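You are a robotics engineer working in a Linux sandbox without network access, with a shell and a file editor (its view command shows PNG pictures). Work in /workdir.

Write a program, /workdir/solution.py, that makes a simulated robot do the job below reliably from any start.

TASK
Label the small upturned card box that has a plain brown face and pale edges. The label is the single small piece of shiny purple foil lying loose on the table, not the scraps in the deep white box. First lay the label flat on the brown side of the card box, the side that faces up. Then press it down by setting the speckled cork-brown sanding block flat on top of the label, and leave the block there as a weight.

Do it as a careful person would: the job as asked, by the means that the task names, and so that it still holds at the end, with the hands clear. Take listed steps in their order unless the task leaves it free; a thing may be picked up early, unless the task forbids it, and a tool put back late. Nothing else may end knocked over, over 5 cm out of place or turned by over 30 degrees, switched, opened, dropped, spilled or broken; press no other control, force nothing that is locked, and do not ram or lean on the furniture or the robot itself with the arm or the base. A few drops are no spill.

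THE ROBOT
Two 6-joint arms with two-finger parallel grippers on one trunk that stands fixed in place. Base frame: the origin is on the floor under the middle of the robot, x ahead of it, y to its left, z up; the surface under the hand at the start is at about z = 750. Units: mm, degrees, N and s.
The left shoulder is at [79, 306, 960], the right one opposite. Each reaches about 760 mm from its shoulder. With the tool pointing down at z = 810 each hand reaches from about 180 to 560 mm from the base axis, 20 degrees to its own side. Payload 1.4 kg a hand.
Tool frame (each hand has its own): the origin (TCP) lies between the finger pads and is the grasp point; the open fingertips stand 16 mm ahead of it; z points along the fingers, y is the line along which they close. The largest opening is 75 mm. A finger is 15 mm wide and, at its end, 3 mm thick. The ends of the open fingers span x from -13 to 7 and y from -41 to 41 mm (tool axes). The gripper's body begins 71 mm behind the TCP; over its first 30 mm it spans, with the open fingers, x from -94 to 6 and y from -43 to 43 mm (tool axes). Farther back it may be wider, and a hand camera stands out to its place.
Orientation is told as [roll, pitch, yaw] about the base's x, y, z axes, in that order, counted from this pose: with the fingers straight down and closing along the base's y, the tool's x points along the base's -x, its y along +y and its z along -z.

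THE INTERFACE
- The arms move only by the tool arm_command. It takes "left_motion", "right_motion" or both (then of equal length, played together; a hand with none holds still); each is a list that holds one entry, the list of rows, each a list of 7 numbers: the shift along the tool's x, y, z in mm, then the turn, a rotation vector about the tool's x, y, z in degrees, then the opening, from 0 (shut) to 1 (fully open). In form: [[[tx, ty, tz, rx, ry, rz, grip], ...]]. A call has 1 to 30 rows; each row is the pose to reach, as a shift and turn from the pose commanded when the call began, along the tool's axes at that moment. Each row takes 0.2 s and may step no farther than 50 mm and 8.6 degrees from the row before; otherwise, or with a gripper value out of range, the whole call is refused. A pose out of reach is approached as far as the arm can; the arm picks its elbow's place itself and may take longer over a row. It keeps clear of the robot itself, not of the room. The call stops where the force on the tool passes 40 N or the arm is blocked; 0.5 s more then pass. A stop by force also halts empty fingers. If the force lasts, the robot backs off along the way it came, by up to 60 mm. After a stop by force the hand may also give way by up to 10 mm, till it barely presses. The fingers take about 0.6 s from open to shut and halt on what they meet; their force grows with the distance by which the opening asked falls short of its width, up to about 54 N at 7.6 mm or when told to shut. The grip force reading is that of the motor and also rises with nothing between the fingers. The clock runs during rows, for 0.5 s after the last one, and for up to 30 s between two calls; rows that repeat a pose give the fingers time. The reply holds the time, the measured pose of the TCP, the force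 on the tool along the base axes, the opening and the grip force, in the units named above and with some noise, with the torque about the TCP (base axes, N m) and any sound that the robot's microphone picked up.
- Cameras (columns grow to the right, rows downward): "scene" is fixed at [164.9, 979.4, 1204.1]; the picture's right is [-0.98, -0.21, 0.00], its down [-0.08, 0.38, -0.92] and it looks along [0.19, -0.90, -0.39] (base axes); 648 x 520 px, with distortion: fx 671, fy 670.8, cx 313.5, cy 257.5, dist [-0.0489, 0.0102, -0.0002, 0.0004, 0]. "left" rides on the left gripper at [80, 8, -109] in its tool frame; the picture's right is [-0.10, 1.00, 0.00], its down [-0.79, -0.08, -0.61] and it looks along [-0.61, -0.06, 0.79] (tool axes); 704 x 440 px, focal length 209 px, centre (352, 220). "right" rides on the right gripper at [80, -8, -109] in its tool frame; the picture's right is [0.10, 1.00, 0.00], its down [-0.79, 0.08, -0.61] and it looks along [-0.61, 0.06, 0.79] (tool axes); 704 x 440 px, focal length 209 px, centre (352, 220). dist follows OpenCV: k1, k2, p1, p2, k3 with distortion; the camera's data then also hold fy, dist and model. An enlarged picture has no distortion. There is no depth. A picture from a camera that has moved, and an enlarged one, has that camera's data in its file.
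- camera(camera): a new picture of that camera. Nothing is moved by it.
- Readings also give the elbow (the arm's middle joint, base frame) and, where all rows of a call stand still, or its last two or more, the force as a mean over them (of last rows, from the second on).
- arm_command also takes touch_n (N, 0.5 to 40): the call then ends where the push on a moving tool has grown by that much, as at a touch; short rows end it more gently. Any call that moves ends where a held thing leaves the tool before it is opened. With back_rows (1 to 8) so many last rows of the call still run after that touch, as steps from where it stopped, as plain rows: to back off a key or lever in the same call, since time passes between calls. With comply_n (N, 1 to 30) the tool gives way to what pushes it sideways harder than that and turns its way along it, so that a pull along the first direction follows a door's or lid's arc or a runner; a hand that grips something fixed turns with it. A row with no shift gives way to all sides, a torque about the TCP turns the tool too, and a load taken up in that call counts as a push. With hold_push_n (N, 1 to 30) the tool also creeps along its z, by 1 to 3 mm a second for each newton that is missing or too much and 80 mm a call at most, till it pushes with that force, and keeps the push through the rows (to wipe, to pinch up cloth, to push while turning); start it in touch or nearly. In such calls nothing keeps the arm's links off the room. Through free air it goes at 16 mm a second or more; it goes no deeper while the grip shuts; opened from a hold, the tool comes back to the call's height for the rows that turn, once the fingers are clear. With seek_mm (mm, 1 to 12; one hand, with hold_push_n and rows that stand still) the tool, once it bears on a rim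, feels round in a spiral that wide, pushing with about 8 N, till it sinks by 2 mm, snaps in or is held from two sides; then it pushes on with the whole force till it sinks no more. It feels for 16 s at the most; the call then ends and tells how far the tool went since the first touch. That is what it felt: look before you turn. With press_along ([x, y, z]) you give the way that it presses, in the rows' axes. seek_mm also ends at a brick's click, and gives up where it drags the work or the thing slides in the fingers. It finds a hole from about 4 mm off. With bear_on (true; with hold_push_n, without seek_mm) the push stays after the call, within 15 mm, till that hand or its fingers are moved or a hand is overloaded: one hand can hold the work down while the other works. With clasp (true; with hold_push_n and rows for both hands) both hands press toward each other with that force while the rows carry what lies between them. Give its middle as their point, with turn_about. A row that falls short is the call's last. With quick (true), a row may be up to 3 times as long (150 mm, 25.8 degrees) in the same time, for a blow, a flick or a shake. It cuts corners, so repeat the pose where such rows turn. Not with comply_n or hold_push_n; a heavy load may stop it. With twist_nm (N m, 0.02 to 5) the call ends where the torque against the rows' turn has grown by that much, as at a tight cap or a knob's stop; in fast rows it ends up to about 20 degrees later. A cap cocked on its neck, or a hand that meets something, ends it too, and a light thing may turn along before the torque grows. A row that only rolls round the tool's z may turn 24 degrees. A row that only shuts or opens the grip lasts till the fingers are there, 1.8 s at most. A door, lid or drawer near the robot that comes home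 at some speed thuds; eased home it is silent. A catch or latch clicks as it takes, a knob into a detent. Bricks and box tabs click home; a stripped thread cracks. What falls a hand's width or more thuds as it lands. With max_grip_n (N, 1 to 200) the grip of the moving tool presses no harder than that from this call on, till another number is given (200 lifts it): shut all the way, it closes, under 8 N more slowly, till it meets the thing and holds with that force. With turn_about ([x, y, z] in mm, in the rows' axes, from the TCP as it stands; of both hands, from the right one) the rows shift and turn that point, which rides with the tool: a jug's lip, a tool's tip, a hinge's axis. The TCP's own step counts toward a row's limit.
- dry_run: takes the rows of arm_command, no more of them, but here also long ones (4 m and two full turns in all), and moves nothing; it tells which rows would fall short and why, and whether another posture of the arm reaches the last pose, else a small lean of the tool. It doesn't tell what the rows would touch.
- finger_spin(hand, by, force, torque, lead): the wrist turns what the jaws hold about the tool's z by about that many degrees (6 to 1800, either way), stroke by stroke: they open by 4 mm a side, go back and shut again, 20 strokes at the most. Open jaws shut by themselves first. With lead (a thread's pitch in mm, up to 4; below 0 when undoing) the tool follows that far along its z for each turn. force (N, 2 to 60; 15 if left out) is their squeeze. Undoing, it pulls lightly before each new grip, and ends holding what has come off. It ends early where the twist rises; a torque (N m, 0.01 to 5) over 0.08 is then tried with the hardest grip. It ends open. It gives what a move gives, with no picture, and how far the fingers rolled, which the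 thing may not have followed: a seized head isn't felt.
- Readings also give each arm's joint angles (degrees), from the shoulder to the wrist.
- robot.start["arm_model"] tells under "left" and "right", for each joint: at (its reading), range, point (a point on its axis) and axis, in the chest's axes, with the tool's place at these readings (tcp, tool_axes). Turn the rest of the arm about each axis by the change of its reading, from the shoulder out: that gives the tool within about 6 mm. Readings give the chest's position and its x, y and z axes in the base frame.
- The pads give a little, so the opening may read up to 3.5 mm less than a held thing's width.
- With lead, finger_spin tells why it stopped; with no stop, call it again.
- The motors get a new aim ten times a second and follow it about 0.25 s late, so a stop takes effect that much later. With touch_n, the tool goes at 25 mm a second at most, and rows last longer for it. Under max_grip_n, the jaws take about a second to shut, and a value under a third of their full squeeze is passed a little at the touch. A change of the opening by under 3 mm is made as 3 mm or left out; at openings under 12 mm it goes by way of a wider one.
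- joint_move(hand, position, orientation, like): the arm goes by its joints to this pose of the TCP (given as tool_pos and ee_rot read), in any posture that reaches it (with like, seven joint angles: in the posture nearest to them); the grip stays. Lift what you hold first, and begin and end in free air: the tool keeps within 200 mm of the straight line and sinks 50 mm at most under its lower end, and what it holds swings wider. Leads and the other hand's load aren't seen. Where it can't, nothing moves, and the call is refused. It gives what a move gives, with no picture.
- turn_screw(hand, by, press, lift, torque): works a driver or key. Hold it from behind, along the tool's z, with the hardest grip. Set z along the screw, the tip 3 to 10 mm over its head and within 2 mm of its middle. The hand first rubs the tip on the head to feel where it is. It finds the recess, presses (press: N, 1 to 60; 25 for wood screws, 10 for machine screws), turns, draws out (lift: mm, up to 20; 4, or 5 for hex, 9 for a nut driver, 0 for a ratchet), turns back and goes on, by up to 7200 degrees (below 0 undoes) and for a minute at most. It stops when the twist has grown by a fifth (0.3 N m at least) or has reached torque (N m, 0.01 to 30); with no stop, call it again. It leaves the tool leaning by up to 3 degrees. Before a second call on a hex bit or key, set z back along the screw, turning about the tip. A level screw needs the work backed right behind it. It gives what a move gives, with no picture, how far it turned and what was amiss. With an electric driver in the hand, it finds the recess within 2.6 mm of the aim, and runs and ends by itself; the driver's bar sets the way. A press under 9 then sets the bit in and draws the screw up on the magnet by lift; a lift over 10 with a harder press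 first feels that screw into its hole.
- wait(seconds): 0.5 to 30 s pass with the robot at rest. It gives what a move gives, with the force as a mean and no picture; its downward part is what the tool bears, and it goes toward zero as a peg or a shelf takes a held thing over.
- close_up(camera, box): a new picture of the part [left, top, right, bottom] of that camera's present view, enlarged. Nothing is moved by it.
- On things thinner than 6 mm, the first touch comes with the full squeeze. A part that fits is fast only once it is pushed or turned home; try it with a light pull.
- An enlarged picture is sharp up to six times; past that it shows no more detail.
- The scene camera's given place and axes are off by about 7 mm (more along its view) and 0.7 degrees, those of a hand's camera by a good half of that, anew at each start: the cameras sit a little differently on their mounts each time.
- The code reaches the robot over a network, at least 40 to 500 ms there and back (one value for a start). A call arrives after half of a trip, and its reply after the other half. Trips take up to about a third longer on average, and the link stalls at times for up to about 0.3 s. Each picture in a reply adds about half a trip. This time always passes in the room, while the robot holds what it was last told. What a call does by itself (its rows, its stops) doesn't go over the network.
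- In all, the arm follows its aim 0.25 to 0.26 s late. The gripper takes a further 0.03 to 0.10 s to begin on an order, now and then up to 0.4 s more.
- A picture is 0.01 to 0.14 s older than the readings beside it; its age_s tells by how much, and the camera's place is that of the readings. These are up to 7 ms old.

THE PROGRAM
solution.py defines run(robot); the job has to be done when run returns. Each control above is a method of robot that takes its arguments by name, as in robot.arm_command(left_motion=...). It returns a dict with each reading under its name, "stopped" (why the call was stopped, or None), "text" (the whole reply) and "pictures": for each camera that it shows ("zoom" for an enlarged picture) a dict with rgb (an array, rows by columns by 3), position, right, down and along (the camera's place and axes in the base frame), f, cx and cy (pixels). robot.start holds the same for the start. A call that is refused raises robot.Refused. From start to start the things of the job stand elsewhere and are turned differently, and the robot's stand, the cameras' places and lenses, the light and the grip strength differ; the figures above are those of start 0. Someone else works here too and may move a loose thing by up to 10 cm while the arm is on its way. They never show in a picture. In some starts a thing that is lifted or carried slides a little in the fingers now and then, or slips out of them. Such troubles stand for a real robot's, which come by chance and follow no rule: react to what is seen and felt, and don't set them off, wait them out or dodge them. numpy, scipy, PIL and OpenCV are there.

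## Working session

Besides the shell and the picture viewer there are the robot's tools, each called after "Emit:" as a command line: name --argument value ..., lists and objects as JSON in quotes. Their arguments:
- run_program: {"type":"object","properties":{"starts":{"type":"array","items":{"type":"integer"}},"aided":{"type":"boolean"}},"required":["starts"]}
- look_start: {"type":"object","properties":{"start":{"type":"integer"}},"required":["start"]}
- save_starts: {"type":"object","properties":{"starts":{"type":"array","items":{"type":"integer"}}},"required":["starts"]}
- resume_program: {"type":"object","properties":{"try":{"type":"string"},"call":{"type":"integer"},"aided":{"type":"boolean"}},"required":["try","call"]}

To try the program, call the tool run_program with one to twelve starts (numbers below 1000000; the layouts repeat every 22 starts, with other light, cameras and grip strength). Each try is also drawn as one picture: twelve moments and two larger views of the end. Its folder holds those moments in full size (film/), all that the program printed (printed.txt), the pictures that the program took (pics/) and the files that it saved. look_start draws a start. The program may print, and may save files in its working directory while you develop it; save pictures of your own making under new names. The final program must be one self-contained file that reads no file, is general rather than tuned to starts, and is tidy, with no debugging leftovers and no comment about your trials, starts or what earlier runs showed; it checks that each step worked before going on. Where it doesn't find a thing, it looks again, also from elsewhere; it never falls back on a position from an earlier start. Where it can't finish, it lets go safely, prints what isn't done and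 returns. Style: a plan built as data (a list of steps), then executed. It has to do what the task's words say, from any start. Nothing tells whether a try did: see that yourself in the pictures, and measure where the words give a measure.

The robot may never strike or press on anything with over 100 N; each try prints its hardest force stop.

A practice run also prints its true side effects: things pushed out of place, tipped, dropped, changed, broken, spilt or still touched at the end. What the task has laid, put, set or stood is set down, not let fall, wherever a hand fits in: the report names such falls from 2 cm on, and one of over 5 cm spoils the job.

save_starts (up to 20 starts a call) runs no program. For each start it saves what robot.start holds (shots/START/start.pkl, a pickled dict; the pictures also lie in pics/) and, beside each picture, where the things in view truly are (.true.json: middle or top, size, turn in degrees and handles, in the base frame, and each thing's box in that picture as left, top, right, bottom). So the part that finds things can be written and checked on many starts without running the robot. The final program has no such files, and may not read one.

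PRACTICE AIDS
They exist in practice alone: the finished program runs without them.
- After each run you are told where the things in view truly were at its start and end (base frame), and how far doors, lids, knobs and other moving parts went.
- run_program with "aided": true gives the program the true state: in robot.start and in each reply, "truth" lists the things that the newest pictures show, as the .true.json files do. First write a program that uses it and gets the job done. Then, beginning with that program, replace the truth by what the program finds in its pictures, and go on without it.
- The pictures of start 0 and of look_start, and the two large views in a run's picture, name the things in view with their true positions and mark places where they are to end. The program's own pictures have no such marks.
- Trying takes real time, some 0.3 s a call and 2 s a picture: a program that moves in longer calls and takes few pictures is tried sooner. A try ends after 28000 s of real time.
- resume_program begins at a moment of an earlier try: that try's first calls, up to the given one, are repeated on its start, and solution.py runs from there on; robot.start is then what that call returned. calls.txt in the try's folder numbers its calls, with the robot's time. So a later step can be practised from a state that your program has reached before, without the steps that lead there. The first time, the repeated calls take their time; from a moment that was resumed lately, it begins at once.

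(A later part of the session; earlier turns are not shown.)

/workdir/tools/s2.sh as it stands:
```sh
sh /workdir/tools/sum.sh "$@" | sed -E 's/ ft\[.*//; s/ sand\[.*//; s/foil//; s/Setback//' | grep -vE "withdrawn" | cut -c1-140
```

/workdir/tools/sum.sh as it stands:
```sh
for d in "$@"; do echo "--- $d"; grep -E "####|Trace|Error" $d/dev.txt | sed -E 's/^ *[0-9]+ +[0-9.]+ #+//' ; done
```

Emit:
run_program --starts '[76,73,74,71,67,79]' --aided true

```text
start 76: the program ran to its end; ended at 54 s after 29 calls; force stops 0; side effects: none; picture: runs/048_start76/film.png
truly, at the start (base frame, mm): offcut of foil middle [325.0, 205.0, 754.0], its own corners [[283.0, 211.0, 761.0], [306.0, 169.0, 754.0], [367.0, 200.0, 756.0], [342.0, 241.0, 760.0]], 100% lying open; upturned card box middle [387.0, 345.0, 784.0], turned -107.0 degrees; sanding block middle [343.0, 82.0, 765.0], turned 80.0 degrees; swivel lid middle [498.0, 343.0, 780.0], turned to 128.7 degrees (shut 0.0, open 135.0); free end of the tape middle [283.0, -178.0, 828.0], slid to 0.0 (shut 0.0, open 45.0); wooden box middle [319.0, 630.0, 846.0], turned 159.0 degrees; swivel lid middle [323.0, 646.0, 851.0], turned to -0.0 degrees (shut 0.0, open 135.0); tape roll middle [367.0, -176.0, 808.0], turned to 0.0 degrees (shut 0.0, open 360.0); swivel lid middle [447.0, 656.0, 866.0], turned to -0.0 degrees (shut 0.0, open 135.0); wooden pot middle [498.0, 278.0, 761.0], turned -80.0 degrees; wooden box middle [447.0, 656.0, 849.0], turned -157.0 degrees; red tape dispenser middle [355.0, -176.0, 798.0], turned -89.0 degrees; wooden box middle [500.0, 255.0, 763.0], turned -86.0 degrees; wooden box middle [360.0, 677.0, 823.0], turned -70.0 degrees; swivel lid middle [444.0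, 653.0, 785.0], turned to 0.0 degrees (shut 0.0, open 135.0); swivel lid middle [538.0, 632.0, 833.0], turned to 0.0 degrees (shut 0.0, open 135.0)
truly, at the end (base frame, mm): offcut of foil middle [393.0, 340.0, 822.0], its own corners [[358.0, 363.0, 825.0], [362.0, 314.0, 825.0], [430.0, 319.0, 825.0], [409.0, 357.0, 834.0]], 96% lying open; upturned card box middle [387.0, 345.0, 784.0], turned -107.0 degrees; sanding block middle [343.0, 82.0, 765.0], turned 80.0 degrees; swivel lid middle [498.0, 343.0, 780.0], turned to 128.7 degrees (shut 0.0, open 135.0); wooden pot middle [498.0, 278.0, 761.0], turned -80.0 degrees; wooden box middle [500.0, 255.0, 763.0], turned -86.0 degrees; red gift box lid middle [336.0, -366.0, 783.0], turned -93.0 degrees; wooden pot middle [440.0, 188.0, 758.0], turned -50.0 degrees; free end of the tape middle [283.0, -178.0, 828.0], slid to 0.0 (shut 0.0, open 45.0); small patterned box middle [332.0, -247.0, 758.0], turned -92.0 degrees; offcut of foil middle [511.0, -316.0, 933.0], its own corners [[472.0, -277.0, 920.0], [499.0, -371.0, 932.0], [552.0, -355.0, 946.0], [526.0, -263.0, 927.0]], 100% lying open; tape roll middle [367.0, -176.0, 808.0], turned to 0.0 degrees (shut 0.0, open 360.0); ball of spoilt foil middle [499.0, -256.0, 910.0], turned 98.0 degrees; wrapped parcel middle [685.0, 327.0, 834.0], turned -89.0 degrees; red tape dispenser middle [355.0, -176.0, 798.0], turned -89.0 degrees; wrapped parcel middle [683.0, 326.0, 801.0], turned -90.0 degrees
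truly, parts that move: swivel lid turns from 0 (shut) to 135 (open) degrees: 128.7 at the start, 128.7 to 128.7 on the way, 128.7 at the end; free end of the tape slides from 0 (shut) to 45 (open) mm: 0 at the start, 0 to 0 on the way, 0 at the end; swivel lid turns from 0 (shut) to 135 (open) degrees: -0 at the start, -0 to -0 on the way, -0 at the end; tape roll turns from 0 (shut) to 360 (open) degrees: 0 at the start, 0 to 0 on the way, 0 at the end; swivel lid turns from 0 (shut) to 135 (open) degrees: -0 at the start, -0 to -0 on the way, -0 at the end; swivel lid turns from 0 (shut) to 135 (open) degrees: 0 at the start, 0 to 0 on the way, 0 at the end; swivel lid turns from 0 (shut) to 135 (open) degrees: 0 at the start, 0 to 0 on the way, 0 at the end; swivel lid turns from 0 (shut) to 135 (open) degrees: 128.7 at the start, 128.7 to 128.7 on the way, 128.7 at the end
Done: the label lies on the box, under the sanding block.

start 73: the program ran to its end; ended at 50 s after 29 calls; force stops 0; side effects: none; picture: runs/048_start73/film.png
truly, at the start (base frame, mm): offcut of foil middle [325.0, 205.0, 754.0], its own corners [[283.0, 211.0, 761.0], [306.0, 169.0, 754.0], [367.0, 200.0, 756.0], [342.0, 241.0, 760.0]], 100% lying open; upturned card box middle [301.0, 296.0, 784.0], turned -75.0 degrees; sanding block middle [433.0, 61.0, 765.0], turned -20.0 degrees; free end of the tape middle [283.0, -178.0, 828.0], slid to 0.0 (shut 0.0, open 45.0); tape roll middle [367.0, -176.0, 808.0], turned to 0.0 degrees (shut 0.0, open 360.0); red tape dispenser middle [355.0, -176.0, 798.0], turned -89.0 degrees; wooden pot middle [440.0, 188.0, 758.0], turned -50.0 degrees; swivel lid middle [498.0, 343.0, 780.0], turned to 128.7 degrees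 (shut 0.0, open 135.0); wooden pot lid middle [557.0, 12.0, 782.0], turned -108.0 degrees; wooden pot middle [498.0, 278.0, 761.0], turned -80.0 degrees; wooden pot middle [555.0, -9.0, 779.0], turned -115.0 degrees; wooden pot middle [549.0, 16.0, 762.0], turned 8.0 degrees; wooden box middle [500.0, 255.0, 763.0], turned -86.0 degrees; small patterned box middle [332.0, -247.0, 758.0], turned -92.0 degrees; wooden pot middle [586.0, 0.0, 783.0], turned 123.0 degrees; wooden box middle [319.0, 630.0, 846.0], turned 159.0 degrees
truly, at the end (base frame, mm): offcut of foil middle [299.0, 303.0, 822.0], its own corners [[257.0, 310.0, 821.0], [286.0, 275.0, 832.0], [339.0, 295.0, 828.0], [317.0, 337.0, 832.0]], 100% lying open; upturned card box middle [301.0, 296.0, 784.0], turned -75.0 degrees; sanding block middle [433.0, 61.0, 765.0], turned -20.0 degrees; wooden pot middle [440.0, 188.0, 758.0], turned -50.0 degrees; swivel lid middle [498.0, 343.0, 780.0], turned to 128.7 degrees (shut 0.0, open 135.0); red gift box lid middle [336.0, -366.0, 783.0], turned -93.0 degrees; free end of the tape middle [283.0, -178.0, 828.0], slid to 0.0 (shut 0.0, open 45.0); wooden pot middle [498.0, 278.0, 761.0], turned -80.0 degrees; wooden box middle [500.0, 255.0, 763.0], turned -86.0 degrees; ball of spoilt foil middle [476.0, -291.0, 903.0], turned -58.0 degrees; small patterned box middle [332.0, -247.0, 758.0], turned -92.0 degrees; offcut of foil middle [511.0, -316.0, 933.0], its own corners [[472.0, -277.0, 920.0], [499.0, -371.0, 932.0], [552.0, -355.0, 946.0], [526.0, -263.0, 927.0]], 100% lying open; tape roll middle [367.0, -176.0, 808.0], turned to 0.0 degrees (shut 0.0, open 360.0); ball of spoilt foil middle [499.0, -256.0, 910.0], turned 98.0 degrees; red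 tape dispenser middle [355.0, -176.0, 798.0], turned -89.0 degrees; ball of spoilt foil middle [548.0, -243.0, 910.0], turned 51.0 degrees
truly, parts that move: free end of the tape slides from 0 (shut) to 45 (open) mm: 0 at the start, 0 to 0 on the way, 0 at the end; tape roll turns from 0 (shut) to 360 (open) degrees: 0 at the start, 0 to 0 on the way, 0 at the end; swivel lid turns from 0 (shut) to 135 (open) degrees: 128.7 at the start, 128.7 to 128.7 on the way, 128.7 at the end; swivel lid turns from 0 (shut) to 135 (open) degrees: 128.7 at the start, 128.7 to 128.7 on the way, 128.7 at the end; swivel lid turns from 0 (shut) to 135 (open) degrees: -0 at the start, -0 to -0 on the way, -0 at the end
Done: the label lies on the box, under the sanding block.

start 74: the program ran to its end; ended at 120 s after 66 calls; force stops 0; side effects: none; picture: runs/048_start74/film.png
truly, at the start (base frame, mm): offcut of foil middle [425.0, 205.0, 754.0], its own corners [[383.0, 211.0, 761.0], [406.0, 169.0, 754.0], [467.0, 200.0, 756.0], [442.0, 241.0, 760.0]], 100% lying open; upturned card box middle [437.0, 332.0, 784.0], turned -3.0 degrees; sanding block middle [432.0, 104.0, 765.0], turned 85.0 degrees; free end of the tape middle [383.0, -178.0, 828.0], slid to 0.0 (shut 0.0, open 45.0); wooden box middle [419.0, 630.0, 846.0], turned 159.0 degrees; swivel lid middle [423.0, 646.0, 851.0], turned to -0.0 degrees (shut 0.0, open 135.0); swivel lid middle [356.0, 662.0, 810.0], turned to -0.0 degrees (shut 0.0, open 135.0); wooden box middle [357.0, 678.0, 809.0], turned 169.0 degrees; tape roll middle [467.0, -176.0, 808.0], turned to 0.0 degrees (shut 0.0, open 360.0); swivel lid middle [358.0, 696.0, 809.0], turned to 0.0 degrees (shut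 0.0, open 135.0); red tape dispenser middle [455.0, -176.0, 798.0], turned -89.0 degrees; wooden box middle [460.0, 677.0, 823.0], turned -70.0 degrees; wooden box middle [359.0, 712.0, 809.0], turned 173.0 degrees; swivel lid middle [390.0, 721.0, 827.0], turned to -0.0 degrees (shut 0.0, open 135.0); wooden box middle [406.0, 723.0, 827.0], turned -82.0 degrees; swivel lid middle [598.0, 343.0, 780.0], turned to 128.7 degrees (shut 0.0, open 135.0)
truly, at the end (base frame, mm): offcut of foil middle [438.0, 332.0, 823.0], its own corners [[407.0, 307.0, 819.0], [454.0, 300.0, 831.0], [449.0, 346.0, 828.0], [434.0, 365.0, 830.0]], 73% lying open; upturned card box middle [437.0, 332.0, 784.0], turned -3.0 degrees; sanding block middle [432.0, 104.0, 765.0], turned 85.0 degrees; swivel lid middle [598.0, 343.0, 780.0], turned to 128.7 degrees (shut 0.0, open 135.0); wooden pot middle [598.0, 278.0, 761.0], turned -80.0 degrees; wooden box middle [600.0, 255.0, 763.0], turned -86.0 degrees; wooden pot middle [540.0, 188.0, 758.0], turned -50.0 degrees; free end of the tape middle [383.0, -178.0, 828.0], slid to 0.0 (shut 0.0, open 45.0); red gift box lid middle [436.0, -366.0, 783.0], turned -93.0 degrees; small patterned box middle [432.0, -247.0, 758.0], turned -92.0 degrees; wooden box middle [419.0, 630.0, 846.0], turned 159.0 degrees; tape roll middle [467.0, -176.0, 808.0], turned to 0.0 degrees (shut 0.0, open 360.0); swivel lid middle [423.0, 646.0, 851.0], turned to -0.0 degrees (shut 0.0, open 135.0); red tape dispenser middle [455.0, -176.0, 798.0], turned -89.0 degrees; wrapped parcel middle [785.0, 327.0, 834.0], turned -89.0 degrees; swivel lid middle [547.0, 656.0, 866.0], turned to -0.0 degrees (shut 0.0, open 135.0)
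truly, parts that move: free end of the tape slides from 0 (shut) to 45 (open) mm: 0 at the start, 0 to 0 on the way, 0 at the end; swivel lid turns from 0 (shut) to 135 (open) degrees: -0 at the start, -0 to -0 on the way, -0 at the end; swivel lid turns from 0 (shut) to 135 (open) degrees: -0 at the start, -0 to -0 on the way, -0 at the end; tape roll turns from 0 (shut) to 360 (open) degrees: 0 at the start, 0 to 0 on the way, 0 at the end; swivel lid turns from 0 (shut) to 135 (open) degrees: 0 at the start, 0 to 0 on the way, 0 at the end; swivel lid turns from 0 (shut) to 135 (open) degrees: -0 at the start, -0 to -0 on the way, -0 at the end; swivel lid turns from 0 (shut) to 135 (open) degrees: 128.7 at the start, 128.7 to 128.7 on the way, 128.7 at the end; swivel lid turns from 0 (shut) to 135 (open) degrees: -0 at the start, -0 to -0 on the way, -0 at the end
pick up the label: the label is not in the hand
pick up the label: the left arm was stopped: stopped in row 4 (left hand): the held thing left the tool; the commanded pose is now the measured one
lay the label on the box: the label is not in the hand
Done: the label lies on the box, under the sanding block.

start 71: the program ran to its end; ended at 108 s after 60 calls; force stops 0; side effects: none; picture: runs/048_start71/film.png
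truly, at the start (base frame, mm): offcut of foil middle [275.0, 5.0, 754.0], its own corners [[233.0, 11.0, 761.0], [256.0, -31.0, 754.0], [317.0, 0.0, 756.0], [292.0, 41.0, 760.0]], 100% lying open; upturned card box middle [261.0, 242.0, 784.0], turned -111.0 degrees; sanding block middle [366.0, -82.0, 765.0], turned 2.0 degrees; swivel lid middle [447.0, 143.0, 780.0], turned to 128.7 degrees (shut 0.0, open 135.0); wooden pot middle [448.0, 78.0, 761.0], turned -80.0 degrees; wooden pot middle [390.0, -12.0, 758.0], turned -50.0 degrees; wooden box middle [269.0, 430.0, 846.0], turned 159.0 degrees; wooden box middle [450.0, 55.0, 763.0], turned -86.0 degrees; swivel lid middle [273.0, 446.0, 851.0], turned to -0.0 degrees (shut 0.0, open 135.0); swivel lid middle [397.0, 456.0, 866.0], turned to -0.0 degrees (shut 0.0, open 135.0); wooden box middle [397.0, 456.0, 849.0], turned -157.0 degrees; swivel lid middle [488.0, 432.0, 833.0], turned to 0.0 degrees (shut 0.0, open 135.0); wooden box middle [310.0, 477.0, 823.0], turned -70.0 degrees; wooden box middle [488.0, 432.0, 816.0], turned 178.0 degrees; swivel lid middle [386.0, 490.0, 833.0], turned to -0.0 degrees (shut 0.0, open 135.0); wooden box middle [386.0, 490.0, 816.0], turned 14.0 degrees
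truly, at the end (base frame, mm): offcut of foil middle [266.0, 238.0, 828.0], its own corners [[229.0, 227.0, 834.0], [254.0, 256.0, 837.0], [303.0, 239.0, 833.0], [267.0, 227.0, 828.0]], 59% lying open; upturned card box middle [261.0, 242.0, 784.0], turned -111.0 degrees; sanding block middle [366.0, -82.0, 765.0], turned 2.0 degrees; free end of the tape middle [233.0, -378.0, 828.0], slid to 0.0 (shut 0.0, open 45.0); tape roll middle [317.0, -376.0, 808.0], turned to 0.0 degrees (shut 0.0, open 360.0); wooden box middle [269.0, 430.0, 846.0], turned 159.0 degrees; swivel lid middle [273.0, 446.0, 851.0], turned to -0.0 degrees (shut 0.0, open 135.0); swivel lid middle [447.0, 143.0, 780.0], turned to 128.7 degrees (shut 0.0, open 135.0); red tape dispenser middle [305.0, -376.0, 798.0], turned -88.0 degrees; swivel lid middle [397.0, 456.0, 866.0], turned to -0.0 degrees (shut 0.0, open 135.0); wooden box middle [397.0, 456.0, 849.0], turned -157.0 degrees; wooden box middle [310.0, 477.0, 823.0], turned -70.0 degrees; small patterned box middle [282.0, -447.0, 758.0], turned -92.0 degrees; wooden pot middle [448.0, 78.0, 761.0], turned -80.0 degrees; swivel lid middle [393.0, 453.0, 785.0], turned to 0.0 degrees (shut 0.0, open 135.0); offcut of foil middle [462.0, -516.0, 933.0], its own corners [[422.0, -477.0, 920.0], [449.0, -571.0, 932.0], [502.0, -555.0, 946.0], [476.0, -463.0, 927.0]], 100% lying open
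truly, parts that move: swivel lid turns from 0 (shut) to 135 (open) degrees: 128.7 at the start, 128.7 to 128.7 on the way, 128.7 at the end; swivel lid turns from 0 (shut) to 135 (open) degrees: -0 at the start, -0 to -0 on the way, -0 at the end; swivel lid turns from 0 (shut) to 135 (open) degrees: -0 at the start, -0 to -0 on the way, -0 at the end; swivel lid turns from 0 (shut) to 135 (open) degrees: 0 at the start, 0 to 0 on the way, 0 at the end; swivel lid turns from 0 (shut) to 135 (open) degrees: -0 at the start, -0 to -0 on the way, -0 at the end; free end of the tape slides from 0 (shut) to 45 (open) mm: 0 at the start, 0 to 0 on the way, 0 at the end; tape roll turns from 0 (shut) to 360 (open) degrees: 0 at the start, 0 to 0 on the way, 0 at the end; swivel lid turns from 0 (shut) to 135 (open) degrees: -0 at the start, -0 to -0 on the way, -0 at the end
lay the label on the box: the check afterwards failed
Done: the label lies on the box, under the sanding block.

start 67: the program ran to its end; ended at 157 s after 79 calls; force stops 0; side effects: none; picture: runs/048_start67/film.png
truly, at the start (base frame, mm): offcut of foil middle [325.0, -45.0, 754.0], its own corners [[283.0, -39.0, 761.0], [306.0, -81.0, 754.0], [367.0, -50.0, 756.0], [342.0, -9.0, 760.0]], 100% lying open; upturned card box middle [336.0, 166.0, 784.0], turned 174.0 degrees; sanding block middle [395.0, -168.0, 765.0], turned 115.0 degrees; swivel lid middle [497.0, 93.0, 780.0], turned to 128.7 degrees (shut 0.0, open 135.0); wooden pot middle [498.0, 28.0, 761.0], turned -80.0 degrees; wooden pot middle [440.0, -62.0, 758.0], turned -50.0 degrees; wooden box middle [500.0, 5.0, 763.0], turned -86.0 degrees; wooden box middle [319.0, 380.0, 846.0], turned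 159.0 degrees; swivel lid middle [323.0, 396.0, 851.0], turned to -0.0 degrees (shut 0.0, open 135.0); free end of the tape middle [283.0, -428.0, 828.0], slid to 0.0 (shut 0.0, open 45.0); wooden pot lid middle [557.0, -238.0, 782.0], turned -108.0 degrees; tape roll middle [367.0, -426.0, 808.0], turned to 0.0 degrees (shut 0.0, open 360.0); wooden pot middle [555.0, -259.0, 779.0], turned -115.0 degrees; swivel lid middle [447.0, 406.0, 866.0], turned to -0.0 degrees (shut 0.0, open 135.0); wooden box middle [447.0, 406.0, 849.0], turned -157.0 degrees; swivel lid middle [256.0, 412.0, 810.0], turned to -0.0 degrees (shut 0.0, open 135.0)
truly, at the end (base frame, mm): offcut of foil middle [333.0, 166.0, 828.0], its own corners [[314.0, 156.0, 836.0], [342.0, 150.0, 839.0], [355.0, 187.0, 821.0], [315.0, 192.0, 822.0]], 64% lying open; upturned card box middle [336.0, 166.0, 784.0], turned 174.0 degrees; sanding block middle [395.0, -168.0, 765.0], turned 115.0 degrees; free end of the tape middle [283.0, -428.0, 828.0], slid to 0.0 (shut 0.0, open 45.0); swivel lid middle [497.0, 93.0, 780.0], turned to 128.7 degrees (shut 0.0, open 135.0); tape roll middle [367.0, -426.0, 808.0], turned to 0.0 degrees (shut 0.0, open 360.0); wooden box middle [319.0, 380.0, 846.0], turned 159.0 degrees; wooden pot middle [498.0, 28.0, 761.0], turned -80.0 degrees; swivel lid middle [323.0, 396.0, 851.0], turned to -0.0 degrees (shut 0.0, open 135.0); red tape dispenser middle [355.0, -426.0, 798.0], turned -89.0 degrees; wooden box middle [500.0, 5.0, 763.0], turned -86.0 degrees; swivel lid middle [447.0, 406.0, 866.0], turned to -0.0 degrees (shut 0.0, open 135.0); wooden box middle [447.0, 406.0, 849.0], turned -157.0 degrees; wooden pot middle [440.0, -62.0, 758.0], turned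 -50.0 degrees; wooden box middle [360.0, 427.0, 823.0], turned -70.0 degrees; small patterned box middle [332.0, -497.0, 758.0], turned -92.0 degrees
truly, parts that move: swivel lid turns from 0 (shut) to 135 (open) degrees: 128.7 at the start, 128.7 to 128.7 on the way, 128.7 at the end; swivel lid turns from 0 (shut) to 135 (open) degrees: -0 at the start, -0 to -0 on the way, -0 at the end; free end of the tape slides from 0 (shut) to 45 (open) mm: 0 at the start, 0 to 0 on the way, 0 at the end; tape roll turns from 0 (shut) to 360 (open) degrees: 0 at the start, 0 to 0 on the way, 0 at the end; swivel lid turns from 0 (shut) to 135 (open) degrees: -0 at the start, -0 to -0 on the way, -0 at the end; swivel lid turns from 0 (shut) to 135 (open) degrees: -0 at the start, -0 to -0 on the way, -0 at the end; swivel lid turns from 0 (shut) to 135 (open) degrees: 128.7 at the start, 128.7 to 128.7 on the way, 128.7 at the end; swivel lid turns from 0 (shut) to 135 (open) degrees: -0 at the start, -0 to -0 on the way, -0 at the end
lay the label on the box: the label is not in the hand
pick up the label: the label is not in the hand
pick up the label: the label is not in the hand
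Done: the label lies on the box, under the sanding block.

start 79: the program ran to its end; ended at 98 s after 45 calls; force stops 0; side effects: none; picture: runs/048_start79/film.png
truly, at the start (base frame, mm): offcut of foil middle [275.0, 55.0, 754.0], its own corners [[233.0, 61.0, 761.0], [256.0, 19.0, 754.0], [317.0, 50.0, 756.0], [292.0, 91.0, 760.0]], 100% lying open; upturned card box middle [259.0, 253.0, 784.0], turned -83.0 degrees; sanding block middle [325.0, -83.0, 765.0], turned 34.0 degrees; swivel lid middle [447.0, 193.0, 780.0], turned to 128.7 degrees (shut 0.0, open 135.0); wooden pot middle [448.0, 128.0, 761.0], turned -80.0 degrees; wooden box middle [450.0, 105.0, 763.0], turned -86.0 degrees; wooden pot middle [390.0, 38.0, 758.0], turned -50.0 degrees; wooden box middle [269.0, 480.0, 846.0], turned 159.0 degrees; swivel lid middle [273.0, 496.0, 851.0], turned to -0.0 degrees (shut 0.0, open 135.0); swivel lid middle [397.0, 506.0, 866.0], turned to -0.0 degrees (shut 0.0, open 135.0); wooden box middle [397.0, 506.0, 849.0], turned -157.0 degrees; free end of the tape middle [233.0, -328.0, 828.0], slid to 0.0 (shut 0.0, open 45.0); tape roll middle [317.0, -326.0, 808.0], turned to 0.0 degrees (shut 0.0, open 360.0); swivel lid middle [488.0, 482.0, 833.0], turned to 0.0 degrees (shut 0.0, open 135.0); wooden box middle [310.0, 527.0, 823.0], turned -70.0 degrees; wooden pot lid middle [507.0, -138.0, 782.0], turned -108.0 degrees
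truly, at the end (base frame, mm): offcut of foil middle [262.0, 263.0, 827.0], its own corners [[278.0, 245.0, 831.0], [272.0, 268.0, 838.0], [245.0, 284.0, 825.0], [235.0, 250.0, 841.0]], 68% lying open; upturned card box middle [259.0, 253.0, 784.0], turned -83.0 degrees; sanding block middle [325.0, -83.0, 765.0], turned 34.0 degrees; free end of the tape middle [233.0, -328.0, 828.0], slid to 0.0 (shut 0.0, open 45.0); tape roll middle [317.0, -326.0, 808.0], turned to 0.0 degrees (shut 0.0, open 360.0); swivel lid middle [447.0, 193.0, 780.0], turned to 128.7 degrees (shut 0.0, open 135.0); red tape dispenser middle [305.0, -326.0, 798.0], turned -89.0 degrees; ball of spoilt foil middle [449.0, -406.0, 910.0], turned 98.0 degrees; pressed wad of spoilt foil middle [446.0, -405.0, 871.0], turned 34.0 degrees; small patterned box middle [282.0, -397.0, 758.0], turned -92.0 degrees; wooden box middle [269.0, 480.0, 846.0], turned 159.0 degrees; offcut of foil middle [461.0, -466.0, 933.0], its own corners [[422.0, -427.0, 920.0], [449.0, -521.0, 932.0], [502.0, -505.0, 946.0], [476.0, -413.0, 927.0]], 100% lying open; wooden pot middle [448.0, 128.0, 761.0], turned -80.0 degrees; ball of spoilt foil middle [470.0, -453.0, 911.0], turned -168.0 degrees; swivel lid middle [273.0, 496.0, 851.0], turned to -0.0 degrees (shut 0.0, open 135.0); ball of spoilt foil middle [498.0, -393.0, 910.0], turned 51.0 degrees
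truly, parts that move: swivel lid turns from 0 (shut) to 135 (open) degrees: 128.7 at the start, 128.7 to 128.7 on the way, 128.7 at the end; swivel lid turns from 0 (shut) to 135 (open) degrees: -0 at the start, -0 to -0 on the way, -0 at the end; swivel lid turns from 0 (shut) to 135 (open) degrees: -0 at the start, -0 to -0 on the way, -0 at the end; free end of the tape slides from 0 (shut) to 45 (open) mm: 0 at the start, 0 to 0 on the way, 0 at the end; tape roll turns from 0 (shut) to 360 (open) degrees: 0 at the start, 0 to 0 on the way, 0 at the end; swivel lid turns from 0 (shut) to 135 (open) degrees: 0 at the start, 0 to 0 on the way, 0 at the end; swivel lid turns from 0 (shut) to 135 (open) degrees: 128.7 at the start, 128.7 to 128.7 on the way, 128.7 at the end
pick up the label: the label is not in the hand
Done: the label lies on the box, under the sanding block.
```

```bash
cd /workdir && sh tools/s2.sh runs/048_*
```

```text
--- runs/048_start67
 DOWN c2 [-10.6   2.7] h0 out1 roll0.2 push5 F6 p0 rel-59
 SHUT w0.0 [332, -55, 757] L68/59 W45/37 y50 z[18, 0, 0, 17] o0.97
 pick [330, -56, 755] L67/59 W49/40 y55 z[2, 0, 3, 9] o1.00 
!!!!! lay the label on the box ('the label is not in the hand') [330, -56, 755] L67/59 W49/40 y55 z[2, 0, 3, 9] o1.00
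 DOWN c0 [-14.3   2.6] h1 out-1 roll-2.4 push7 F8 p0 rel-23
 SHUT w0.0 [320, -57, 757] L62/58 W48/38 y55 z[0, 7, 14, 23] o1.00
!!!!! pick up the label ('the label is not in the hand') [322, -58, 755] L65/57 W48/38 y45 z[0, 2, 4, 17] o1.00
 DOWN c0 [-10.8   1.8] h1 out-1 roll-0.6 push7 F6 p0 rel-28
 SHUT w0.0 [312, -59, 759] L53/57 W36/39 y47 z[0, 19, 16, 24] o0.85
!!!!! pick up the label ('the label is not in the hand') [313, -60, 757] L57/56 W37/37 y46 z[5, 10, 0, 14] o0.94
 DOWN c1 [ 1.4 -6.4] h1 out-1 roll-1.6 push10 F6 p0 rel56
 SHUT w1.1 [307, -80, 767] L21/32 W24/37 y36 z[15, 0, 29, 45] o0.38
 pick [308, -48, 903] L33/40 W27/38 y50 z[10, 0, 18, 30] o0.54 
 lay  [333, 166, 828] L36/39 W29/40 y79 z[15, 18, 0, 1] o0.64 
 END t157 [333, 166, 828] L36/39 W29/40 y79 z[15, 18, 0, 1] o0.64 card[336.0, 166.0, 784.0] y174.0
--- runs/048_start71
 DOWN c3 [ 1.9 -0.6] h4 out1 roll0.2 push5 F6 p0 rel31
 SHUT w1.0 [278, 10, 754] L55/68 W49/43 y29 z[3, 0, 4, 8] o1.00
 pick [283, 19, 873] L48/49 W37/42 y13 z[31, 0, 47, 71] o0.48 
 lay  [305, 269, 822] L48/59 W37/43 y-91 z[9, 0, 7, 23] o0.95 
 DOWN c3 [ 13.6 -10.1] h12 out-1 roll-2.4 push7 F11 p0 rel-50
 SHUT w1.3 [302, 268, 827] L39/56 W37/39 y-94 z[7, 7, 0, 2] o0.69
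 pick [300, 266, 904] L35/50 W38/39 y-97 z[10, 5, 1, 0] o0.61 
 lay  [266, 238, 828] L38/52 W38/38 y-11 z[6, 9, 5, 0] o0.59 
 END t108 [266, 238, 828] L38/52 W38/38 y-11 z[6, 9, 5, 0] o0.59 card[261.0, 242.0, 784.0] y-111.0
--- runs/048_start73
 DOWN c1 [ 1.6  4.1] h5 out-1 roll-1.4 push5 F9 p0 rel8
 SHUT w1.7 [320, 203, 753] L65/55 W44/47 y32 z[0, 10, 6, 11] o1.00
 pick [318, 200, 883] L64/54 W44/47 y32 z[19, 33, 5, 0] o0.99 
 lay  [299, 303, 822] L66/57 W45/47 y23 z[0, 11, 7, 11] o1.00 
 END t50 [299, 303, 822] L66/57 W45/47 y23 z[0, 11, 7, 11] o1.00 card[301.0, 296.0, 784.0] y-75.0
--- runs/048_start74
 RESYNC [ 469.   343.8  886.8] [ 508.5  360.4  889. ] ang1.8
 RESYNC [ 491.3  326.2  885.4] [ 474.7  327.1  889. ] ang3.7
 RESYNC [ 468.8  181.   865.5] [ 476.3  187.4  864. ] ang1.5
 RESYNC [ 379.2  204.   875.7] [ 397.1  199.2  864. ] ang4.6
 DOWN c0 [-14.    4.8] h0 out-1 roll-1.4 push5 F8 p0 rel-95
 SHUT w0.0 [415, 208, 752] L67/67 W48/47 y26 z[0, 7, 7, 11] o1.00
!!!!! pick up the label ('the label is not in the hand') [411, 210, 753] L67/67 W49/47 y25 z[0, 4, 3, 8] o1.00
 DOWN c2 [-6.   6.4] h0 out1 roll1.2 push7 F9 p0 rel-101
 SHUT w0.0 [419, 201, 756] L69/60 W47/37 y43 z[14, 3, 0, 14] o1.00
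!!!!! pick up the label ('the left arm was stopped: stopped in row 4 (left hand): the held thing left the tool; the commanded pose is now th
!!!!! lay the label on the box ('the label is not in the hand') [415, 201, 754] L68/59 W49/39 y47 z[0, 4, 5, 9] o1.00
 DOWN c2 [-4.7  8.3] h5 out1 roll-0.6 push7 F8 p0 rel-73
 SHUT w1.4 [423, 201, 755] L66/45 W49/25 y52 z[0, 3, 1, 11] o0.76
 pick [417, 205, 896] L64/45 W48/26 y47 z[3, 0, 4, 11] o0.70 
 lay  [438, 332, 823] L64/46 W48/24 y78 z[0, 12, 9, 11] o0.73 
 END t120 [438, 332, 823] L64/46 W48/24 y78 z[0, 12, 9, 11] o0.73 card[437.0, 332.0, 784.0] y-3.0
--- runs/048_start76
 DOWN c3 [-0.   6.6] h5 out1 roll0.2 push5 F7 p0 rel-4
 SHUT w1.1 [330, 209, 753] L54/67 W48/44 y34 z[4, 8, 0, 9] o1.00
 pick [333, 212, 883] L53/66 W48/44 y42 z[10, 0, 20, 34] o0.94 
 lay  [393, 340, 822] L51/68 W49/43 y-0 z[0, 0, 0, 9] o0.96 
 END t54 [393, 340, 822] L51/68 W49/43 y-0 z[0, 0, 0, 9] o0.96 card[387.0, 345.0, 784.0] y-107.0
--- runs/048_start79
 RESYNC [ 255.3 -330.5  971.1] [ 260. -330.  975.] ang0.6
 DOWN c2 [ 0.5  2.5] h0 out1 roll0.2 push5 F6 p0 rel-64
 SHUT w0.0 [286, 53, 755] L67/57 W49/33 y29 z[5, 4, 0, 17] o0.98
!!!!! pick up the label ('the label is not in the hand') [286, 53, 754] L67/57 W49/36 y31 z[0, 5, 2, 14] o1.00
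 DOWN c0 [ 0.7  7.7] h2 out-1 roll-2.4 push7 F8 p0 rel-53
 SHUT w1.4 [277, 50, 761] L28/35 W25/34 y15 z[0, 10, 14, 33] o0.55
 pick [275, 44, 894] L45/31 W26/30 y-3 z[11, 14, 0, 25] o0.62 
 lay  [262, 263, 827] L43/31 W24/35 y163 z[6, 13, 0, 16] o0.68 
 END t98 [262, 263, 827] L43/31 W24/35 y163 z[6, 13, 0, 16] o0.68 card[259.0, 253.0, 784.0] y-83.0
```

```bash
cd /workdir; ls; ls src src_v4 tools; wc -l src/* src_v4/*; cat tools/build.sh
```

```text
__pycache__
pics
runs
shots
solution.py
src
src_v1
src_v2
src_v3
src_v4
start0
tools
view
src:
a_head.py
b_arm.py
c_vision.py
d_job.py

src_v4:
a_head.py
b_arm.py
c_vision.py
d_job.py

tools:
ba.py
ba2.py
base.py
blockfit.py
build.sh
creep.py
dev.py
e1.py
e2.py
e3.py
e4.py
e5.py
ed.py
errs.py
falsepos.py
foil.py
free.py
held.py
kin.py
kin_inc.py
lags.py
maps.py
mont.py
mover.py
offline.py
opens.py
overview.py
pin.py
pin.sh
pinch.py
pinches.py
pnp.py
proj.py
reach.py
replay.py
rolls.py
s2.sh
sheet.py
spk.py
stiff.py
strokes.py
sum.sh
tipcal.py
tips.py
top.py
v.py
vw.py
ways.py
x1.py
x2.py
x20.py
x21.py
x22.py
x3.py
x4.py
x5.py
x6.py
x7.py
xh.py
   136 src/a_head.py
   303 src/b_arm.py
   328 src/c_vision.py
   450 src/d_job.py
   130 src_v4/a_head.py
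   305 src_v4/b_arm.py
   339 src_v4/c_vision.py
   463 src_v4/d_job.py
  2454 total
#!/bin/sh
cd /workdir
cat src/a_head.py src/b_arm.py src/c_vision.py src/d_job.py > solution.py
[ "$1" = dev ] && cat tools/dev.py $2 >> solution.py
python3 -m py_compile solution.py && wc -l solution.py
```

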